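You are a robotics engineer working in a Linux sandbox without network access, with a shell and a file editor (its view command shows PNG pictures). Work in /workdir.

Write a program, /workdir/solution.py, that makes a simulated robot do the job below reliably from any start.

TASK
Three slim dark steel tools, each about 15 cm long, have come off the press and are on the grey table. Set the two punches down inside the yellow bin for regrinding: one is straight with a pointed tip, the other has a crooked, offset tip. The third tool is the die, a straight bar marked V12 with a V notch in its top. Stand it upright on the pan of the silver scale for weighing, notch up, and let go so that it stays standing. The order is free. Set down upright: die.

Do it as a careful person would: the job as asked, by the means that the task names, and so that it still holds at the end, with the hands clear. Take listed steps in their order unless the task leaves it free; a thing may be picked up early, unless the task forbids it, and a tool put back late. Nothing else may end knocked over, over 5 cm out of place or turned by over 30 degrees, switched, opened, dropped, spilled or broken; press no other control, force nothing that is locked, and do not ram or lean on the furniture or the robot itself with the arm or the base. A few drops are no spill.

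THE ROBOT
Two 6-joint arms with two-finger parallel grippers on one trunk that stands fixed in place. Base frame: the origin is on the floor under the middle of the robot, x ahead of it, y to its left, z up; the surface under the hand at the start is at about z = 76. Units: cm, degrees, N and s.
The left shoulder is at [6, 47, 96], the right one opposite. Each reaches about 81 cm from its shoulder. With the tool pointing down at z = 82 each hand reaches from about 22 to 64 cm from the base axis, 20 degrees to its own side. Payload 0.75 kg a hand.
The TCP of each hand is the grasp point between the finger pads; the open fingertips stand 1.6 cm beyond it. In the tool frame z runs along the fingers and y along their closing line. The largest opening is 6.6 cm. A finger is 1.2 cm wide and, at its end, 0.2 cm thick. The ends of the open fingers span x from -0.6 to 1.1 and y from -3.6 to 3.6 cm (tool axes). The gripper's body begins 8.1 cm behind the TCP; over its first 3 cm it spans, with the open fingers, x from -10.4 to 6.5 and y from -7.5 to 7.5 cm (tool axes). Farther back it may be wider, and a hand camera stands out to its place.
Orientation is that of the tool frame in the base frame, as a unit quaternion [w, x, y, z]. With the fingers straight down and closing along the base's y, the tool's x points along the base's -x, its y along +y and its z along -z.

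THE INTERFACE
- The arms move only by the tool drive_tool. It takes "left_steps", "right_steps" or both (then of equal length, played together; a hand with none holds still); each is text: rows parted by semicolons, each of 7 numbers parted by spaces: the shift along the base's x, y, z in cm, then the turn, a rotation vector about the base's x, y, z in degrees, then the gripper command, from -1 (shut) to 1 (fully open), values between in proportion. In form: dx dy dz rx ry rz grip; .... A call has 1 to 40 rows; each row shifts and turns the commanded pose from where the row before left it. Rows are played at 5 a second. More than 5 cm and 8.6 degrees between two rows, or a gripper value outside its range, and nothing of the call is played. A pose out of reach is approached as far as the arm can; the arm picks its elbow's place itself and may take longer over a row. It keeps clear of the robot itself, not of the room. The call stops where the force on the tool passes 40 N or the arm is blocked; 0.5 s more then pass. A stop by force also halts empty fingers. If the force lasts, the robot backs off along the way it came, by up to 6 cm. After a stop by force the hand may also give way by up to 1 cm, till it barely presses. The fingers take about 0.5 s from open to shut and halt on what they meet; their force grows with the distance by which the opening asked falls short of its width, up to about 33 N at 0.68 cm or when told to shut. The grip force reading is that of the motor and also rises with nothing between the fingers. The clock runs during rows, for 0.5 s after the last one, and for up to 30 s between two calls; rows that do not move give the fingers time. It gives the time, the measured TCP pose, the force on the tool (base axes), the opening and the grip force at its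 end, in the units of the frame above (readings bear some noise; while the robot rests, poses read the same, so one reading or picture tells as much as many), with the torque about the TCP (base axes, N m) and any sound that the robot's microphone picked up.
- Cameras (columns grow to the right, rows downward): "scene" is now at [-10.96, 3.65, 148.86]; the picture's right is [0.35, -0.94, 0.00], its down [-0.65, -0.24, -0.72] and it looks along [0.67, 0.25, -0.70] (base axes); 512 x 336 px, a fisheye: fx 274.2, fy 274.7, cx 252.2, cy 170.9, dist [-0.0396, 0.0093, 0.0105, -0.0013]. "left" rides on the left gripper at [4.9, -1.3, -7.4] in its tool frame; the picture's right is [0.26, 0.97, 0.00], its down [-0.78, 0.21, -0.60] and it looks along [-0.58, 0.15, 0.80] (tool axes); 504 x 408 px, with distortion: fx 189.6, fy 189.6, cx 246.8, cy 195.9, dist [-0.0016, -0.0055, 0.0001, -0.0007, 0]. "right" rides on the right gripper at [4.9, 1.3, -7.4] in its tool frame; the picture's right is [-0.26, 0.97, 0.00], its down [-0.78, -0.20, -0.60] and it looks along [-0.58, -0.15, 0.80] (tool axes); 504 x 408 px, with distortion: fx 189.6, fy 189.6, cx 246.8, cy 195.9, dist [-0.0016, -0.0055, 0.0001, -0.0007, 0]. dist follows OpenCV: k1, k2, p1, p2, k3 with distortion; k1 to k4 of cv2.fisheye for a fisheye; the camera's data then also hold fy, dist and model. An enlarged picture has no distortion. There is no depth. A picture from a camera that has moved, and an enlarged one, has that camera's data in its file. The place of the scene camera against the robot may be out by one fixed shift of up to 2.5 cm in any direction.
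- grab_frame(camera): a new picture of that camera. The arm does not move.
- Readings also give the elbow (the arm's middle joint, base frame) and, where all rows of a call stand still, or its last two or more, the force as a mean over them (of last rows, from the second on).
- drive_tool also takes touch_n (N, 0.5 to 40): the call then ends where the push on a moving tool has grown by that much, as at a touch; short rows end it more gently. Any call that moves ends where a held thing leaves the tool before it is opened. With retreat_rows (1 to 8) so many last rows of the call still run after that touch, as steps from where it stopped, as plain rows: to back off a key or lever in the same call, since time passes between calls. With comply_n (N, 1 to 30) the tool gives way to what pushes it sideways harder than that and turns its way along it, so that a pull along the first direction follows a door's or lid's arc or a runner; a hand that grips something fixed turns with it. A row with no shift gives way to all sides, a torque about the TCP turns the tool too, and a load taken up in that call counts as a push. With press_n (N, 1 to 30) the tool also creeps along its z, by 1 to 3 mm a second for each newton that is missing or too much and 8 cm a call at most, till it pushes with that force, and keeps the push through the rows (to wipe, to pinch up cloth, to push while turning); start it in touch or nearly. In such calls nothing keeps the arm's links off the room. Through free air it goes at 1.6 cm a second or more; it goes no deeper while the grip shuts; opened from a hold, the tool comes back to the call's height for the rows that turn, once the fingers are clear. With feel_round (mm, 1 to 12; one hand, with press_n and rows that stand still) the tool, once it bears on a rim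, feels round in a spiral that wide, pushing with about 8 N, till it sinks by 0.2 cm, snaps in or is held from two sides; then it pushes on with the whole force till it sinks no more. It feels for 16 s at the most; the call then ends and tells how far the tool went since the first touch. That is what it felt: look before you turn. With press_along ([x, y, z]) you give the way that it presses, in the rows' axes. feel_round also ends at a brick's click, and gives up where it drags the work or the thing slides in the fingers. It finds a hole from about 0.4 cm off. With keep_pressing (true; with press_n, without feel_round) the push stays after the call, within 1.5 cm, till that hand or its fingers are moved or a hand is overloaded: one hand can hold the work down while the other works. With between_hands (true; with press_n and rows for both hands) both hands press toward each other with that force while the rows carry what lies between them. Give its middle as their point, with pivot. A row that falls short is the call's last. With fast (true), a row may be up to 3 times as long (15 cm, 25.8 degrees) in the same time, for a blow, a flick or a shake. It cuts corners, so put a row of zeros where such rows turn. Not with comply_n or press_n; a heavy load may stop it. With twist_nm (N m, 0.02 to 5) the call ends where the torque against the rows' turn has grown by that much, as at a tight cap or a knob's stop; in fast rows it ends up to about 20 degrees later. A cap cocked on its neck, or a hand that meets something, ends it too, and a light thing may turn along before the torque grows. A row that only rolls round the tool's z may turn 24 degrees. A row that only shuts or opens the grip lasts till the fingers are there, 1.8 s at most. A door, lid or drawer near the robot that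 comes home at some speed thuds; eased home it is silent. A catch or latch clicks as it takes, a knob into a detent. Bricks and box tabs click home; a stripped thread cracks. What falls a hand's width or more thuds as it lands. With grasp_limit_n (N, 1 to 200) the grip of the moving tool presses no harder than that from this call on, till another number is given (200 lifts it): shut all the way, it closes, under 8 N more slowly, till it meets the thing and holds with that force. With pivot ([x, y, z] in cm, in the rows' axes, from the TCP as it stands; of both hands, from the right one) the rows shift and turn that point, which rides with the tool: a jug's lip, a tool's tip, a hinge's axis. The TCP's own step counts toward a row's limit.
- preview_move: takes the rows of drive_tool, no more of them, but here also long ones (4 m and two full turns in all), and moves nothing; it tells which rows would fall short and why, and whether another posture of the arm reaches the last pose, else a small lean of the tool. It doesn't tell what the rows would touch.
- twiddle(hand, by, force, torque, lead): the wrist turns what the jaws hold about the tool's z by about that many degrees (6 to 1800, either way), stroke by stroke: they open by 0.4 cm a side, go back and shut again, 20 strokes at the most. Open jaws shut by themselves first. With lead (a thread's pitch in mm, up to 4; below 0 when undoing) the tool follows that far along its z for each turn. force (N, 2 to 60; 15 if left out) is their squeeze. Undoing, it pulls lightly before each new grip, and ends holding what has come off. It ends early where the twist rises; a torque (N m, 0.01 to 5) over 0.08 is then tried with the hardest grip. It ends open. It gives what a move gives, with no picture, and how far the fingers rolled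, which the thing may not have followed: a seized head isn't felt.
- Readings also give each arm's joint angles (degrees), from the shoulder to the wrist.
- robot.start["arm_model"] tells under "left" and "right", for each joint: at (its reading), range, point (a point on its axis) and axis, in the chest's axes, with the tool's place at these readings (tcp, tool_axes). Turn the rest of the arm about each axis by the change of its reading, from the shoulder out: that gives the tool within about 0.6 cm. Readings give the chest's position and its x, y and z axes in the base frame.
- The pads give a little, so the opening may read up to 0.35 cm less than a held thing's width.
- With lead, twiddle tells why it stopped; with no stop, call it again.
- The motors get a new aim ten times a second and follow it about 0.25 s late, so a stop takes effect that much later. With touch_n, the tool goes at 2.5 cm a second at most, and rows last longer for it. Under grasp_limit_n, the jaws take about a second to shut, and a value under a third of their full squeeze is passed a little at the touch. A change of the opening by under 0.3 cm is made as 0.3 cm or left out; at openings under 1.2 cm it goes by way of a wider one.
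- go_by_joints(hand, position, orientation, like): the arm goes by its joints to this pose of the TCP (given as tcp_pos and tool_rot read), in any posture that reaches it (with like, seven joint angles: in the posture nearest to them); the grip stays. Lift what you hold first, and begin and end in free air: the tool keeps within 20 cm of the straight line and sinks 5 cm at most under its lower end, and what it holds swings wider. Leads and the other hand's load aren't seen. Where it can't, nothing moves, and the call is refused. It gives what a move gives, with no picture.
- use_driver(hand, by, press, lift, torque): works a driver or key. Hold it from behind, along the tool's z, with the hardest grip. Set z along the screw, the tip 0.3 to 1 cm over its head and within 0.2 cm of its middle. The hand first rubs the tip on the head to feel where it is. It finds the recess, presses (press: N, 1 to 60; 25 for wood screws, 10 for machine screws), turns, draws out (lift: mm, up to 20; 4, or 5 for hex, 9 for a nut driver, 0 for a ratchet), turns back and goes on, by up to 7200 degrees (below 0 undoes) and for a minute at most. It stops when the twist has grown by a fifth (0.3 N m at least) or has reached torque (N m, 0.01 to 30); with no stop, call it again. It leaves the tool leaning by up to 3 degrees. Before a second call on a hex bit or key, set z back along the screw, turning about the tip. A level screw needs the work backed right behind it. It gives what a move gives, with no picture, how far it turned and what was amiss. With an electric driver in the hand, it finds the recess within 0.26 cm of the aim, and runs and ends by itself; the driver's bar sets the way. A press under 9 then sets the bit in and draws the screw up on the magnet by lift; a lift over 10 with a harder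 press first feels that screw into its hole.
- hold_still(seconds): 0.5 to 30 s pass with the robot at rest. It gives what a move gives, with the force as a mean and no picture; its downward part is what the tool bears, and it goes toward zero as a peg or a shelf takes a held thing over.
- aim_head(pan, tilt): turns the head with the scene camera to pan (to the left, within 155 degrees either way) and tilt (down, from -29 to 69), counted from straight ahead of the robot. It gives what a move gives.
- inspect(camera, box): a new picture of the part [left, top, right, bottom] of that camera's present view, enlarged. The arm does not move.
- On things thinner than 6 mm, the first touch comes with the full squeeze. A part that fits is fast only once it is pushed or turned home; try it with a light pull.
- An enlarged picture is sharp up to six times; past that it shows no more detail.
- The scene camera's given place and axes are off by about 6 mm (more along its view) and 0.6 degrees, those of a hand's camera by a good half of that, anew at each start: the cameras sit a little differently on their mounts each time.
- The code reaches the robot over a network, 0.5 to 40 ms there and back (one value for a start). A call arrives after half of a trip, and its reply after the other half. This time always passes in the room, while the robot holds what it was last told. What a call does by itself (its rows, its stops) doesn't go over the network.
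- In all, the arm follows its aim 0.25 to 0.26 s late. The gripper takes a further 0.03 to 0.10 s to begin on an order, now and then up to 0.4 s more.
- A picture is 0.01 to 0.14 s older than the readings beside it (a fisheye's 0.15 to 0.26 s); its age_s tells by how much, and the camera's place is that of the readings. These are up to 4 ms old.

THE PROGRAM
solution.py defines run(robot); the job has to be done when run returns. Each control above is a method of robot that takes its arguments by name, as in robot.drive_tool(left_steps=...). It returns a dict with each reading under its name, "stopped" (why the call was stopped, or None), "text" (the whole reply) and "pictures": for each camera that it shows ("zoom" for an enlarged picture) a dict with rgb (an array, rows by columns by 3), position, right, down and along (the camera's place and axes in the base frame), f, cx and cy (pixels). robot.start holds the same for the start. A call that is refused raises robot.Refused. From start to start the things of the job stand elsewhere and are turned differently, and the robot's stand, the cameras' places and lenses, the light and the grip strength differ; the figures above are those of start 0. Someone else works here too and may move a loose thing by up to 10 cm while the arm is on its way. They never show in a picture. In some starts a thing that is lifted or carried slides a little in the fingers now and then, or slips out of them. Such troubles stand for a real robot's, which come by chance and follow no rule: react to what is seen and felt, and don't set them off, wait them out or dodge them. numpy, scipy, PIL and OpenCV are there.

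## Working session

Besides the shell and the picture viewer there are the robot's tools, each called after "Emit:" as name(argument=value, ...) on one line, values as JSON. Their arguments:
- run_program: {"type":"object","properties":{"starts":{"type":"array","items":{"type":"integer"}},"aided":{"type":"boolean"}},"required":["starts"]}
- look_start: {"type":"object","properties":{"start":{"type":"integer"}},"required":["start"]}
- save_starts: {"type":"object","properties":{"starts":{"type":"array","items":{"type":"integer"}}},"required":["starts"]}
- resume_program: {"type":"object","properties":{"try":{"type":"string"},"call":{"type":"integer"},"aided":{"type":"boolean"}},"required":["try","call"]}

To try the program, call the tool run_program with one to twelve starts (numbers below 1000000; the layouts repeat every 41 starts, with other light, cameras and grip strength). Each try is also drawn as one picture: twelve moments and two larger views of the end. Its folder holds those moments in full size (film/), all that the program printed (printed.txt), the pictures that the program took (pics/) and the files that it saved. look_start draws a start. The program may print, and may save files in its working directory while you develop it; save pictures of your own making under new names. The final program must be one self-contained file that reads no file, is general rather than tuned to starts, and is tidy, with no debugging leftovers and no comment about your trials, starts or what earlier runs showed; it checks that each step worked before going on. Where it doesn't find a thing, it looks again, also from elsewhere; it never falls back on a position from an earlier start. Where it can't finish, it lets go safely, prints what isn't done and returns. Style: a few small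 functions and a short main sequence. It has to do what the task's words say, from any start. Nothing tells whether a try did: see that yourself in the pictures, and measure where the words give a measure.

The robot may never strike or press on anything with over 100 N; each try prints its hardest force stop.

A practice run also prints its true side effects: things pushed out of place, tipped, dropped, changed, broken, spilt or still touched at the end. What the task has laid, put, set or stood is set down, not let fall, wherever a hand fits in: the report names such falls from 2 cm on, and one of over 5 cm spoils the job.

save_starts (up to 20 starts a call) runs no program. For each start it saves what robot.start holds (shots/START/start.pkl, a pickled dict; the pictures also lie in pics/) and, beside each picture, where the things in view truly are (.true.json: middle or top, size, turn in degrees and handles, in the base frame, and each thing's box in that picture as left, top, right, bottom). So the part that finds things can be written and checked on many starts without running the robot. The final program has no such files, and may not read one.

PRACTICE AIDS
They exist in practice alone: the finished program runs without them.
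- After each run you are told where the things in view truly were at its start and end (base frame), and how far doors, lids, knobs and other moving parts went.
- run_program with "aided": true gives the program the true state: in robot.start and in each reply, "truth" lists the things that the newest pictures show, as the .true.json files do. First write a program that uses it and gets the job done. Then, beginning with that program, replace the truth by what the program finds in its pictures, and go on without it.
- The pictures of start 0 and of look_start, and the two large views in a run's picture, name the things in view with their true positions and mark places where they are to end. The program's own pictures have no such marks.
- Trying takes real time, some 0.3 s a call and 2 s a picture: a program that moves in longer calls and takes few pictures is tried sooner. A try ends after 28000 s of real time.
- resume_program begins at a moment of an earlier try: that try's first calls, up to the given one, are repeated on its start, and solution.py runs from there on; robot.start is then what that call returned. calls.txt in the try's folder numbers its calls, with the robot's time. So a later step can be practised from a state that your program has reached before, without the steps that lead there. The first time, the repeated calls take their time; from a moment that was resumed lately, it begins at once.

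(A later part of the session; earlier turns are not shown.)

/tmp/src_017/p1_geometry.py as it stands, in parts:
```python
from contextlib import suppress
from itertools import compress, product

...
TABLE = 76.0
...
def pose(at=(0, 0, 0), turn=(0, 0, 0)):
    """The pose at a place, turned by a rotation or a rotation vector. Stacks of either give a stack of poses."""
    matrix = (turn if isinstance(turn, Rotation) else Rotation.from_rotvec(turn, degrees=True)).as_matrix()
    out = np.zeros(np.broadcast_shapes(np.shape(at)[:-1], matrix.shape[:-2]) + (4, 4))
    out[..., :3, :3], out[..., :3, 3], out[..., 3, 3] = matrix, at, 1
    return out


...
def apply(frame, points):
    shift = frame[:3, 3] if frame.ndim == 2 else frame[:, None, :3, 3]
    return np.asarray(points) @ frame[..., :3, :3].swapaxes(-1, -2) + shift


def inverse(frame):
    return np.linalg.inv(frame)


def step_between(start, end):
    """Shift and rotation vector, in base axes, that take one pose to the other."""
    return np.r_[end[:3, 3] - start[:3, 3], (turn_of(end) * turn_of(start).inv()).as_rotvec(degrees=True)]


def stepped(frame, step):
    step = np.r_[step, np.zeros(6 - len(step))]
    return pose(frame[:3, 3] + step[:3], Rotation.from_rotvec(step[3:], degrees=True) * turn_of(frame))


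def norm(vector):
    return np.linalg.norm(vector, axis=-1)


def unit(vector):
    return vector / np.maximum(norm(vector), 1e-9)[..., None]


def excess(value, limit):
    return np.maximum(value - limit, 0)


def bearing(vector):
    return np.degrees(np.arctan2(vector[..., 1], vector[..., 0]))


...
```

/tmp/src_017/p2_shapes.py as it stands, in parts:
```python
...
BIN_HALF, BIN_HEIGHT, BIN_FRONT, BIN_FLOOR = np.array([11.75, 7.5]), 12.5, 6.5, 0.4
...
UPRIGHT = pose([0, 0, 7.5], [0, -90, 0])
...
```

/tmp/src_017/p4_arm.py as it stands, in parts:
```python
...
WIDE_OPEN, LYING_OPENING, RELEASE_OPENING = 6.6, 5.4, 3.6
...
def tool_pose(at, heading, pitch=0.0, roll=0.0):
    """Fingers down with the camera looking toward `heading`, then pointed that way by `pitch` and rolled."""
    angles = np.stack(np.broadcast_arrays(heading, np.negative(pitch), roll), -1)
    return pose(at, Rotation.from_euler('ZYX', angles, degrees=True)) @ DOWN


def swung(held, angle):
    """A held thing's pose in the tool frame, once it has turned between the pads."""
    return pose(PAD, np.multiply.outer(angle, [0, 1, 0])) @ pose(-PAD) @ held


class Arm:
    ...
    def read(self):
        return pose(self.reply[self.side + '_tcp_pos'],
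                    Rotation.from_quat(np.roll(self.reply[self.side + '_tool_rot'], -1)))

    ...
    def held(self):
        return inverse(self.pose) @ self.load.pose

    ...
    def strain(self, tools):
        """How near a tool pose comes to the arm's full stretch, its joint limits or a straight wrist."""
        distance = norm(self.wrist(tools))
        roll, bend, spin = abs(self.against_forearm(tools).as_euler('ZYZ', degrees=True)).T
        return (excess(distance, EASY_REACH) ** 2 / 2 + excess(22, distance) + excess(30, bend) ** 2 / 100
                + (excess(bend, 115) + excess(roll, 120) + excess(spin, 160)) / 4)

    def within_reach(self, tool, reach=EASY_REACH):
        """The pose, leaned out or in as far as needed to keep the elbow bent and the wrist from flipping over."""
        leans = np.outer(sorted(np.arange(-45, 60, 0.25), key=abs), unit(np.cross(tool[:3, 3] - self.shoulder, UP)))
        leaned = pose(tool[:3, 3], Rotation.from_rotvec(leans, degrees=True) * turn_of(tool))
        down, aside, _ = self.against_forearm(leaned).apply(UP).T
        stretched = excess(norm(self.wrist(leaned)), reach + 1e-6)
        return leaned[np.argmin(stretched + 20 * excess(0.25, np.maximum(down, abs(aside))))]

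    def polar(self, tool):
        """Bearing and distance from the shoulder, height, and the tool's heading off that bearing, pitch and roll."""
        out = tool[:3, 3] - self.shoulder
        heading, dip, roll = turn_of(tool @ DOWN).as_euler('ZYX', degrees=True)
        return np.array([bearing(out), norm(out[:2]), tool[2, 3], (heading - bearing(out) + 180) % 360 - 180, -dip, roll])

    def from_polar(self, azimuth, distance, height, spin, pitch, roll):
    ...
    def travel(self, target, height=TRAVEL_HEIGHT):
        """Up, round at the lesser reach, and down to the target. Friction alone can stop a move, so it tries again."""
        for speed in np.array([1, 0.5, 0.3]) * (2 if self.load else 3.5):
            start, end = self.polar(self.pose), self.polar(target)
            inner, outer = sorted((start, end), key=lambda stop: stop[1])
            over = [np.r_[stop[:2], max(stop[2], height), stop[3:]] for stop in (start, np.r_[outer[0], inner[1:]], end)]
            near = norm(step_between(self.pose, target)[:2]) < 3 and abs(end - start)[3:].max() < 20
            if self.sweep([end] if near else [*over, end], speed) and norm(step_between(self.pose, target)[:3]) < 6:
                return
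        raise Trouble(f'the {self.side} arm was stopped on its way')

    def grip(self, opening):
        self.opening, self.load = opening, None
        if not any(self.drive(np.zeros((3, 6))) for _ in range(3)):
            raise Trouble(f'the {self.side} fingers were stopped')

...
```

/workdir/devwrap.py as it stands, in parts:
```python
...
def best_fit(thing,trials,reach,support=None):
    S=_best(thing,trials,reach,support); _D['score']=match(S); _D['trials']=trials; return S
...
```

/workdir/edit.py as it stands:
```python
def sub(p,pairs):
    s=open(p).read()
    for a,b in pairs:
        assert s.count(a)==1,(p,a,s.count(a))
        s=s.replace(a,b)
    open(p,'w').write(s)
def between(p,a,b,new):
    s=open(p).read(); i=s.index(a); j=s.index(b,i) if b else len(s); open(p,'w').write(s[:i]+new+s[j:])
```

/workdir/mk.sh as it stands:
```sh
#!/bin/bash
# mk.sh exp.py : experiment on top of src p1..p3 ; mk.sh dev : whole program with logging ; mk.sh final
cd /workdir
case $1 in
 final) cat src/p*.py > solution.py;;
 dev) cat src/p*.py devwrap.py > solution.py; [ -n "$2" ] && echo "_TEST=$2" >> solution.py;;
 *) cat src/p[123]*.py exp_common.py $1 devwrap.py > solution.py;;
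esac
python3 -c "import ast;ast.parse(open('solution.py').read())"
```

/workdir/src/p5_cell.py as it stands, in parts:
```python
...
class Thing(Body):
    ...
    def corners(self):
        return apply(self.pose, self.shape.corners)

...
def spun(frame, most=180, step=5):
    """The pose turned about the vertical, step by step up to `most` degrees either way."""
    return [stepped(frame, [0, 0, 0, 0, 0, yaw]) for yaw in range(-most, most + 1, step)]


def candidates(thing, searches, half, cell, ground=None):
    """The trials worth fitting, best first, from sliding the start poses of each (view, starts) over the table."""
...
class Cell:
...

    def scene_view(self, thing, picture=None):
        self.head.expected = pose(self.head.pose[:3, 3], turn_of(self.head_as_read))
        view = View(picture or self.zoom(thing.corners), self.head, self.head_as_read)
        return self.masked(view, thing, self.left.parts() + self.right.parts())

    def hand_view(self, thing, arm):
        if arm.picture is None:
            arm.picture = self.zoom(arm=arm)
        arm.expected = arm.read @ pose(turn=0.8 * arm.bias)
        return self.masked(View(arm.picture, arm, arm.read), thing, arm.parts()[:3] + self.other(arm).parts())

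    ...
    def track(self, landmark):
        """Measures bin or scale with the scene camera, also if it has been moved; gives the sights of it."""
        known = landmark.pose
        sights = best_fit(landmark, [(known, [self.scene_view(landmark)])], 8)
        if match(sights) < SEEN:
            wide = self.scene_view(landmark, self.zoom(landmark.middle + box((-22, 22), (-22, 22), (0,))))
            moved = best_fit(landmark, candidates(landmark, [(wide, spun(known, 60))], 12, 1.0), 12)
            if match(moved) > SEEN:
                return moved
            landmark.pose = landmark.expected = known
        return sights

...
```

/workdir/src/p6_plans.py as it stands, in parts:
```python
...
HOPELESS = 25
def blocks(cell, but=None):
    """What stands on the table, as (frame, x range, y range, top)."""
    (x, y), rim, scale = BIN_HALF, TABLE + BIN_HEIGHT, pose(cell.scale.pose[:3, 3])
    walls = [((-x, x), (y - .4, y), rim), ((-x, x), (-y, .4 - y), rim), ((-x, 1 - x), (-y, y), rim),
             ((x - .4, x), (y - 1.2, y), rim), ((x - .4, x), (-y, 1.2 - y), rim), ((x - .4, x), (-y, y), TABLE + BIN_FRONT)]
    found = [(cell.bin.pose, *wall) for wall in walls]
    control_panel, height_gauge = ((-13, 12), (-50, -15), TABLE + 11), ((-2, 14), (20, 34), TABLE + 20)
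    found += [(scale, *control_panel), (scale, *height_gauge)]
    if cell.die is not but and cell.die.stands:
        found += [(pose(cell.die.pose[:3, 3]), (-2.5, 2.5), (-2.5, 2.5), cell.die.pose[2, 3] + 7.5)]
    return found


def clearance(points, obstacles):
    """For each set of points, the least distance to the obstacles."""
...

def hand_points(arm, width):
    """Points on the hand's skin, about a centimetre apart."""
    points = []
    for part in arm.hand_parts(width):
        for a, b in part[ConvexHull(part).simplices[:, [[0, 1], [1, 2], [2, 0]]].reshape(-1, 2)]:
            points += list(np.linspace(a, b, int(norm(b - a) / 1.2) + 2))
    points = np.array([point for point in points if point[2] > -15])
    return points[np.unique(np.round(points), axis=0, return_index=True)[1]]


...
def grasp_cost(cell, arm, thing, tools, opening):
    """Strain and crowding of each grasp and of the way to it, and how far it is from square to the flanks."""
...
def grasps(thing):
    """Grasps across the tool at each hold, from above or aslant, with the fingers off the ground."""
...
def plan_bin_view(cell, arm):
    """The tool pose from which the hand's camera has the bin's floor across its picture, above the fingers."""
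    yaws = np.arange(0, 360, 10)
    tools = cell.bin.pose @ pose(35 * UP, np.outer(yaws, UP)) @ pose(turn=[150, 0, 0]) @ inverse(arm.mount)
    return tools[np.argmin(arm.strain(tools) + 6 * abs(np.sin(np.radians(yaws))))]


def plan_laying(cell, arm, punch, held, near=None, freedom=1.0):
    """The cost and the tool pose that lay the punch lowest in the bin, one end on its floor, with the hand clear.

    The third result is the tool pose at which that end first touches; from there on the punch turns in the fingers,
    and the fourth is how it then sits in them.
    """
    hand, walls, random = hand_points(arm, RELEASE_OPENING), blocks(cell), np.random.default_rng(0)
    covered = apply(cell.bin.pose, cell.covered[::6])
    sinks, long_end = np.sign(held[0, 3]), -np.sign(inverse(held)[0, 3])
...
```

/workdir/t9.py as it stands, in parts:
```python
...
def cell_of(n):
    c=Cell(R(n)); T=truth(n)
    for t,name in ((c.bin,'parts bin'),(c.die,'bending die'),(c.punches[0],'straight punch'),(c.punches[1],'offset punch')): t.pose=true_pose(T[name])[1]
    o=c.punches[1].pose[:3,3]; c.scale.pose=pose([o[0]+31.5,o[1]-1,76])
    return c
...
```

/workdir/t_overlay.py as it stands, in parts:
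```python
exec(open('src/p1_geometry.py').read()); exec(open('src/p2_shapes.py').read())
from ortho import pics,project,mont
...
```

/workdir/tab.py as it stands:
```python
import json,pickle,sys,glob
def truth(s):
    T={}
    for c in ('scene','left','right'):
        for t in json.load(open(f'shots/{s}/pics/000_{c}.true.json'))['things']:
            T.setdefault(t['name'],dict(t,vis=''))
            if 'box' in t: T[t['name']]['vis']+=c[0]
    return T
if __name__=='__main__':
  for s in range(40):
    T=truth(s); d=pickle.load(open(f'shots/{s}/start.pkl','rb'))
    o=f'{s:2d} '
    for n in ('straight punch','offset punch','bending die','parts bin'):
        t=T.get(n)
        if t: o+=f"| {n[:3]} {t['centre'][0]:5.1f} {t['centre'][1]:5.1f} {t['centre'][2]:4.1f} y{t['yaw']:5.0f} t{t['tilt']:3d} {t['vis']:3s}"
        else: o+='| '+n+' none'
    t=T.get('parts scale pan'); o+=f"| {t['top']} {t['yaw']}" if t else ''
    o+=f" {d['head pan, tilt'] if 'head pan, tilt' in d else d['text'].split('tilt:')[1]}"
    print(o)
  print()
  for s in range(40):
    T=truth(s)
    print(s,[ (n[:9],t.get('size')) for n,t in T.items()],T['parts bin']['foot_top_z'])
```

```bash
cd /workdir; export OMP_NUM_THREADS=1 OPENBLAS_NUM_THREADS=1; cat > t26.py <<'E'
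from t9 import *
rng=np.random.default_rng(0); tot=bad=0; gaps=[]
for n in range(40):
    try: c=cell_of(n)
    except KeyError: continue
    c.die.pose=pose(c.pan)@UPRIGHT
    v=plan_bin_view(c,c.left); w=c.left.within_reach(v)
    s='%2d view strain %.1f lean %.1f z %.0f yaw %.0f|'%(n,c.left.strain(v),norm(step_between(v,w)[3:]),v[2,3],bearing((inverse(c.bin.pose)@v@c.left.mount)[:3,0]))
    for p in c.punches:
        p0=p.pose; b=0; k=0
        s+=' gap %.1f'%clearance(p.corners[None],blocks(c)[:6])[0]
        while k<15:
            p.pose=stepped(p0,[*rng.normal(0,3,2),0,0,0,rng.normal(0,25)])
            g=clearance(apply(p.pose,p.shape.points)[None],blocks(c))[0]
            if g<0.2: continue
            k+=1; T=grasps(p); m=min(grasp_cost(c,a,p,T,LYING_OPENING).min() for a in c.arms)
            b+=m>HOPELESS; gaps.append((g,m))
        p.pose=p0; tot+=k; bad+=b; s+=' bad %d'%b
    print(s,flush=True)
print(bad,tot); G=np.array(gaps); print(np.sort(G[G[:,1]>25,0]))
E
python3 t26.py | head -50
```

```text
 0 view strain 0.7 lean 3.8 z 103 yaw 0| gap 8.8 bad 0 gap 4.7 bad 0
 1 view strain 0.6 lean 3.5 z 103 yaw 0| gap 2.0 bad 0 gap 6.2 bad 0
 2 view strain 0.0 lean 0.0 z 103 yaw -0| gap 7.2 bad 0 gap 7.3 bad 0
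 3 view strain 0.0 lean 0.0 z 103 yaw 0| gap 7.0 bad 0 gap 7.9 bad 0
 4 view strain 0.0 lean 0.0 z 103 yaw 0| gap 1.4 bad 0 gap 4.4 bad 0
 5 view strain 0.0 lean 0.0 z 103 yaw -0| gap 4.2 bad 0 gap 2.1 bad 0
 6 view strain 0.0 lean 0.0 z 103 yaw 180| gap 8.1 bad 0 gap 4.1 bad 0
 7 view strain 0.0 lean 0.0 z 103 yaw 180| gap 7.2 bad 0 gap 3.1 bad 0
 8 view strain 0.0 lean 0.0 z 103 yaw 0| gap 3.5 bad 0 gap 2.7 bad 0
 9 view strain 0.0 lean 0.0 z 103 yaw -0| gap 10.4 bad 0 gap 4.5 bad 0
10 view strain 0.0 lean 0.0 z 103 yaw -0| gap 2.5 bad 0 gap 11.9 bad 0
11 view strain 0.0 lean 0.0 z 103 yaw 180| gap 4.4 bad 0 gap 8.5 bad 0
12 view strain 0.0 lean 0.0 z 103 yaw -0| gap 5.9 bad 0 gap 8.7 bad 0
13 view strain 0.3 lean 2.5 z 103 yaw -0| gap 2.8 bad 0 gap 3.9 bad 0
14 view strain 0.0 lean 0.0 z 103 yaw 180| gap 7.3 bad 0 gap 6.7 bad 0
15 view strain 0.0 lean 0.0 z 103 yaw -0| gap 7.2 bad 0 gap 7.7 bad 0
16 view strain 0.2 lean 2.3 z 103 yaw -0| gap 3.4 bad 0 gap 2.3 bad 0
17 view strain 3.0 lean 7.5 z 103 yaw -160| gap 7.7 bad 0 gap 6.3 bad 0
18 view strain 0.0 lean 0.0 z 103 yaw 180| gap 4.0 bad 0 gap 2.4 bad 0
19 view strain 0.0 lean 0.0 z 103 yaw -0| gap 12.9 bad 0 gap 1.9 bad 0
20 view strain 0.0 lean 0.0 z 103 yaw 180| gap 9.9 bad 0 gap 5.0 bad 0
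21 view strain 0.1 lean 1.5 z 103 yaw 180| gap 4.2 bad 0 gap 2.2 bad 0
22 view strain 0.0 lean 0.0 z 103 yaw 180| gap 11.7 bad 0 gap 3.1 bad 0
23 view strain 0.0 lean 0.0 z 103 yaw 0| gap 2.7 bad 0 gap 3.1 bad 0
24 view strain 0.0 lean 0.0 z 103 yaw 0| gap 10.9 bad 0 gap 2.0 bad 0
25 view strain 0.0 lean 0.0 z 103 yaw 180| gap 7.3 bad 0 gap 7.4 bad 0
26 view strain 0.0 lean 0.0 z 103 yaw 0| gap 3.5 bad 0 gap 2.1 bad 0
27 view strain 0.0 lean 0.0 z 103 yaw 180| gap 5.8 bad 0 gap 9.0 bad 0
28 view strain 0.0 lean 0.0 z 103 yaw 180| gap 9.8 bad 0 gap 5.1 bad 0
29 view strain 0.0 lean 0.0 z 103 yaw 180| gap 5.8 bad 0 gap 7.7 bad 0
30 view strain 0.0 lean 0.0 z 103 yaw 0| gap 2.5 bad 0 gap 10.6 bad 0
31 view strain 0.0 lean 0.0 z 103 yaw 0| gap 1.4 bad 0 gap 13.3 bad 0
32 view strain 0.0 lean 0.0 z 103 yaw 180| gap 9.3 bad 0 gap 5.5 bad 0
33 view strain 0.0 lean 0.0 z 103 yaw -0| gap 1.8 bad 0 gap 4.5 bad 0
34 view strain 0.0 lean 0.0 z 103 yaw 180| gap 2.8 bad 0 gap 11.7 bad 0
35 view strain 0.0 lean 0.0 z 103 yaw 180| gap 8.0 bad 0 gap 3.4 bad 0
36 view strain 0.0 lean 0.0 z 103 yaw 0| gap 1.8 bad 0 gap 12.9 bad 0
37 view strain 0.2 lean 2.0 z 103 yaw 180| gap 2.3 bad 0 gap 9.6 bad 0
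38 view strain 0.0 lean 0.0 z 103 yaw 0| gap 4.9 bad 0 gap 9.5 bad 0
39 view strain 0.1 lean 1.5 z 103 yaw 170| gap 5.2 bad 0 gap 2.3 bad 0
0 1200
[]
```

```bash
cd /workdir; awk 'length>120{print FILENAME":"FNR": "length}' src/p*.py; cat src/p*.py > /tmp/all.py; python3 -m pyflakes /tmp/all.py 2>&1 | head; python3 - <<'E'
import ast,re,collections
s=open('/tmp/all.py').read(); t=ast.parse(s)
names=[n.name for n in ast.walk(t) if isinstance(n,(ast.FunctionDef,ast.ClassDef))]+[x.id for n in t.body if isinstance(n,ast.Assign) for tg in n.targets for x in ast.walk(tg) if isinstance(x,ast.Name)]
print([n for n in names if len(re.findall(r'\b'+n+r'\b',s))<2])
print([n for n in names if len(re.findall(r'\b'+n+r'\b',s))==2])
print(sorted(((n.end_lineno-n.lineno+1,n.name) for n in ast.walk(t) if isinstance(n,ast.FunctionDef)),reverse=True)[:12])
print([n.name for n in ast.walk(t) if isinstance(n,ast.FunctionDef) and not ast.get_docstring(n) and n.end_lineno-n.lineno>2])
E
```

```text
src/p4_arm.py:107: 122
src/p4_arm.py:173: 121
src/p6_plans.py:12: 124
python3.13: No module named pyflakes
['run']
['rounded_rectangle', 'bin_faces', 'align', 'Cell', 'plan_bin_view', 'take_punch', 'lay_in_bin', 'punch_in_bin', 'put_back', 'look_round', 'direction', 'feel_down', 'sweep', 'others', 'track', 'look_at', 'look_in_bin', 'STRAIGHT', 'OFFSET', 'DIE', 'SCALE', 'BIN', 'FLIPPED', 'STRAIGHT_STANCES', 'OFFSET_STANCES', 'DIE_STANCES', 'FAVOUR', 'ARM_LENGTH', 'HAND_LENGTH', 'LOOSE', 'TILES']
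[(44, 'plan_laying'), (26, 'stand_on_pan'), (25, 'pick'), (21, 'search_for'), (20, 'fit'), (19, 'masked'), (19, 'lay_in_bin'), (19, 'drive'), (19, 'best_fit'), (18, 'visible_edges'), (18, 'see_through'), (16, 'take_punch')]
['rounded_rectangle', 'run', '__init__', '__init__', '__init__', 'grip', '__init__', 'scene_view', 'hand_view', 'judge']
```

```bash
cd /workdir; python3 - <<'E'
from edit import *
sub('src/p1_geometry.py',[("from contextlib import suppress\n",'''"""Stands the V12 die on the scale's pan, notch up, and lays the two punches in the yellow bin.

Things are found by fitting the edges of their shapes to the pictures. The same fit, on bin and scale, shows how the
cameras and the soft arms truly stand. Each step is checked, and a thing that is moved or lost is sought again.
"""
from contextlib import suppress
from functools import cache
''')])
sub('src/p4_arm.py',[("""        return np.array([bearing(out), norm(out[:2]), tool[2, 3], (heading - bearing(out) + 180) % 360 - 180, -dip, roll])
""","""        spin = (heading - bearing(out) + 180) % 360 - 180
        return np.array([bearing(out), norm(out[:2]), tool[2, 3], spin, -dip, roll])
"""),("""            over = [np.r_[stop[:2], max(stop[2], height), stop[3:]] for stop in (start, np.r_[outer[0], inner[1:]], end)]
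""","""            corner = np.r_[outer[0], inner[1:]]
            over = [np.r_[stop[:2], max(stop[2], height), stop[3:]] for stop in (start, corner, end)]
"""),("""    def grip(self, opening):
""","""    def grip(self, opening):
        \"\"\"Opens or shuts the fingers on the spot.\"\"\"
""")])
sub('src/p6_plans.py',[("""    walls = [((-x, x), (y - .4, y), rim), ((-x, x), (-y, .4 - y), rim), ((-x, 1 - x), (-y, y), rim),
             ((x - .4, x), (y - 1.2, y), rim), ((x - .4, x), (-y, 1.2 - y), rim), ((x - .4, x), (-y, y), TABLE + BIN_FRONT)]
""","""    front = x - .4, x
    walls = [((-x, x), (y - .4, y), rim), ((-x, x), (-y, .4 - y), rim), ((-x, 1 - x), (-y, y), rim),
             (front, (y - 1.2, y), rim), (front, (-y, 1.2 - y), rim), (front, (-y, y), TABLE + BIN_FRONT)]
"""),("def hand_points(arm, width):","@cache\ndef hand_points(arm, width):")])
between('src/p6_plans.py','def plan_laying',None,'''def cheapest(cost_of, seed, spread):
    """The cheapest choice near the seed, by ever finer random trials."""
    random = np.random.default_rng(0)
    choices = seed + spread * random.standard_normal((300, len(seed)))
    for shrink in np.geomspace(0.7, 0.05, 12):
        best = choices[np.argsort(cost_of(choices))[:10]]
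        choices = np.r_[best, best.repeat(12, 0) + shrink * spread * random.standard_normal((120, len(seed)))]
    return best[0]


def judge_laying(cell, arm, punch, held, choices):
    """Cost, tool pose and hold for each (x, y, heading, pitch, roll, turn between the pads, gap above the floor)."""
    x, y, heading, pitch, roll, eased, gap = choices.T
    tools, holds = tool_pose(np.c_[x, y, 0 * x], heading, pitch, roll), swung(held, np.sign(held[0, 3]) * abs(eased))
    tools[:, 2, 3] = TABLE + BIN_FLOOR + abs(gap) - apply(tools @ holds, punch.shape.corners)[..., 2].min(1)
    laid, long_end = tools @ holds, -7.7 * np.sign(inverse(held)[0, 3])
    corners = apply(laid, punch.shape.corners)
    low, high = apply(laid, [(long_end, 0, 0), (-long_end, 0, 0)]).swapaxes(0, 1)
    lying = low + 2 * abs(long_end) * unit((high - low) * (1, 1, 0))
    across = abs(apply(inverse(cell.bin.pose), np.concatenate([corners, lying[:, None]], 1))[..., :2])
    to_walls = clearance(apply(tools, hand_points(arm, RELEASE_OPENING)), blocks(cell))
    to_steel = norm(corners[:, :, None, :2] - apply(cell.bin.pose, cell.covered[::6])[:, :2]).min((1, 2), initial=3)
    cost = laid[:, 2, 3] - TABLE + 2 * abs(gap) + 0.01 * abs(eased) + 0.02 * abs(roll) + arm.strain(tools)
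    cost += 5 * excess(across, BIN_HALF - 2).max(1).sum(1) + 8 * excess(1.4, to_walls) + 0.5 * excess(3, to_steel)
    return cost + 3 * excess(TABLE + 2.5, tools[:, 2, 3]), tools, holds


def plan_laying(cell, arm, punch, held, near=None, freedom=1.0):
    """The cost and the tool pose that lay the punch lowest in the bin, one end on its floor, with the hand clear.

    The third result is the tool pose at which that end first touches; from there on the punch turns in the fingers,
    and the fourth is how it then sits in them.
    """
    if near is None:
        seeds = [np.r_[cell.bin.pose[:2, 3], bearing(way * cell.bin.pose[:3, 0]), np.zeros(4)] for way in (1, -1)]
    else:
        azimuth, _, _, spin, pitch, roll = arm.polar(near)
        seeds = [np.r_[near[:2, 3], azimuth + spin, pitch, roll, 0, 0]]
    judge, spread = partial(judge_laying, cell, arm, punch, held), np.r_[freedom * np.array([3, 3, 15, 12, 10]), 10, 1]
    outcomes = judge(np.array([cheapest(lambda choices: judge(choices)[0], seed, spread) for seed in seeds]))
    cost, tool, eased = min(zip(*outcomes), key=lambda outcome: outcome[0])
    laid, hanging = (apply(tool @ hold, punch.shape.corners) for hold in (eased, held))
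    return cost, tool, stepped(tool, (laid - hanging)[hanging[:, 2].argmin()]), eased
''')
sub('src/p1_geometry.py',[("from functools import cache\n","from functools import cache, partial\n")])
sub('src/p5_cell.py',[("""            moved = best_fit(landmark, candidates(landmark, [(wide, spun(known, 60))], 12, 1.0), 12)
""","""            trials = candidates(landmark, [(wide, spun(known, 60))], 12, 1.0)
            moved = best_fit(landmark, trials or [(known, [wide])], 12)
"""),("""    def scene_view(self, thing, picture=None):
""","""    def scene_view(self, thing, picture=None):
        \"\"\"The scene camera's view of the thing, from that picture or a new one.\"\"\"
"""),("""    def hand_view(self, thing, arm):
""","""    def hand_view(self, thing, arm):
        \"\"\"The hand camera's view of the thing; its picture is kept till the arm moves.\"\"\"
""")])
E
export OMP_NUM_THREADS=1 OPENBLAS_NUM_THREADS=1; awk 'length>120{print FILENAME":"FNR": "length}' src/p*.py
cat > t27.py <<'E'
import sys
from t9 import *
if sys.argv[1]=='old':
    import t9,dev
    exec(open('/tmp/src_017/p6_plans.py').read(),dev.__dict__); plan_laying=dev.plan_laying
for n in (1,6,17,25):
    c=cell_of(n); c.die.pose=pose(c.pan)@UPRIGHT
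    for p in c.punches:
        T=grasps(p); i=grasp_cost(c,c.left,p,T,5.4).argmin(); t0=time.time()
        cost,tool,touch,eased=plan_laying(c,c.left,p,inverse(T[i])@p.pose)
        print(n,'%.2f'%cost,tool[:3,3],c.left.polar(tool)[3:],touch[:3,3]-tool[:3,3],'%.1fs'%(time.time()-t0))
E
python3 t27.py old; python3 t27.py new
```

```text
1 3.90 [43.48  7.85 81.9 ] [-54.55   2.81   0.14] [0.01 0.07 0.13] 0.7s
1 3.36 [42.53 12.75 81.84] [140.53   0.58  -0.07] [ 0.   -0.02  0.04] 0.6s
6 3.85 [29.85  0.35 81.91] [-79.82   4.16  -0.92] [0.14 0.1  0.33] 0.8s
6 9.53 [32.64  1.91 81.81] [68.92  1.05  0.44] [-0.22 -0.04 -0.11] 0.8s
17 3.88 [42.68  7.91 81.98] [-143.23    2.73    0.56] [ 0.01 -0.    0.02] 0.7s
17 3.40 [44.31  7.65 81.94] [61.61  3.76 -0.51] [0.44 0.13 0.87] 0.7s
25 3.82 [36.55 14.02 81.88] [-122.49    2.95   -0.59] [0.08 0.01 0.16] 0.6s
25 3.56 [40.7  13.32 81.85] [-149.47   -1.67   -0.01] [-0.09  0.02  0.18] 0.8s
1 3.90 [43.48  7.85 81.9 ] [-54.55   2.81   0.14] [0.01 0.07 0.13] 0.7s
1 3.38 [43.31 11.33 81.87] [121.58   0.9    0.22] [-0.01 -0.03  0.06] 0.8s
6 3.88 [31.92  1.49 81.99] [-97.7    3.98   0.11] [0.1  0.04 0.21] 0.9s
6 9.46 [33.64  0.25 81.79] [-104.7    -0.33    0.33] [ 0.22  0.06 -0.11] 0.9s
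17 3.91 [43.05  8.4  81.99] [-148.07    2.88   -0.2 ] [ 0.01 -0.    0.03] 0.9s
17 3.40 [44.31  7.65 81.94] [61.61  3.76 -0.51] [0.44 0.13 0.87] 0.9s
25 3.82 [35.48 13.56 81.9 ] [-151.72    2.59    0.23] [ 0.03 -0.01  0.06] 1.1s
25 3.58 [41.3  13.87 81.88] [-134.29   -0.89    0.27] [-0.01 -0.    0.02] 0.8s
```

```bash
cd /workdir; ./mk.sh dev; tail -2 solution.py | cut -c1-80
```

```text
    try: _run(L)
    finally: _p('cpu',_time.process_time()); _pickle.dump(L._L,open('log.pkl','w
```

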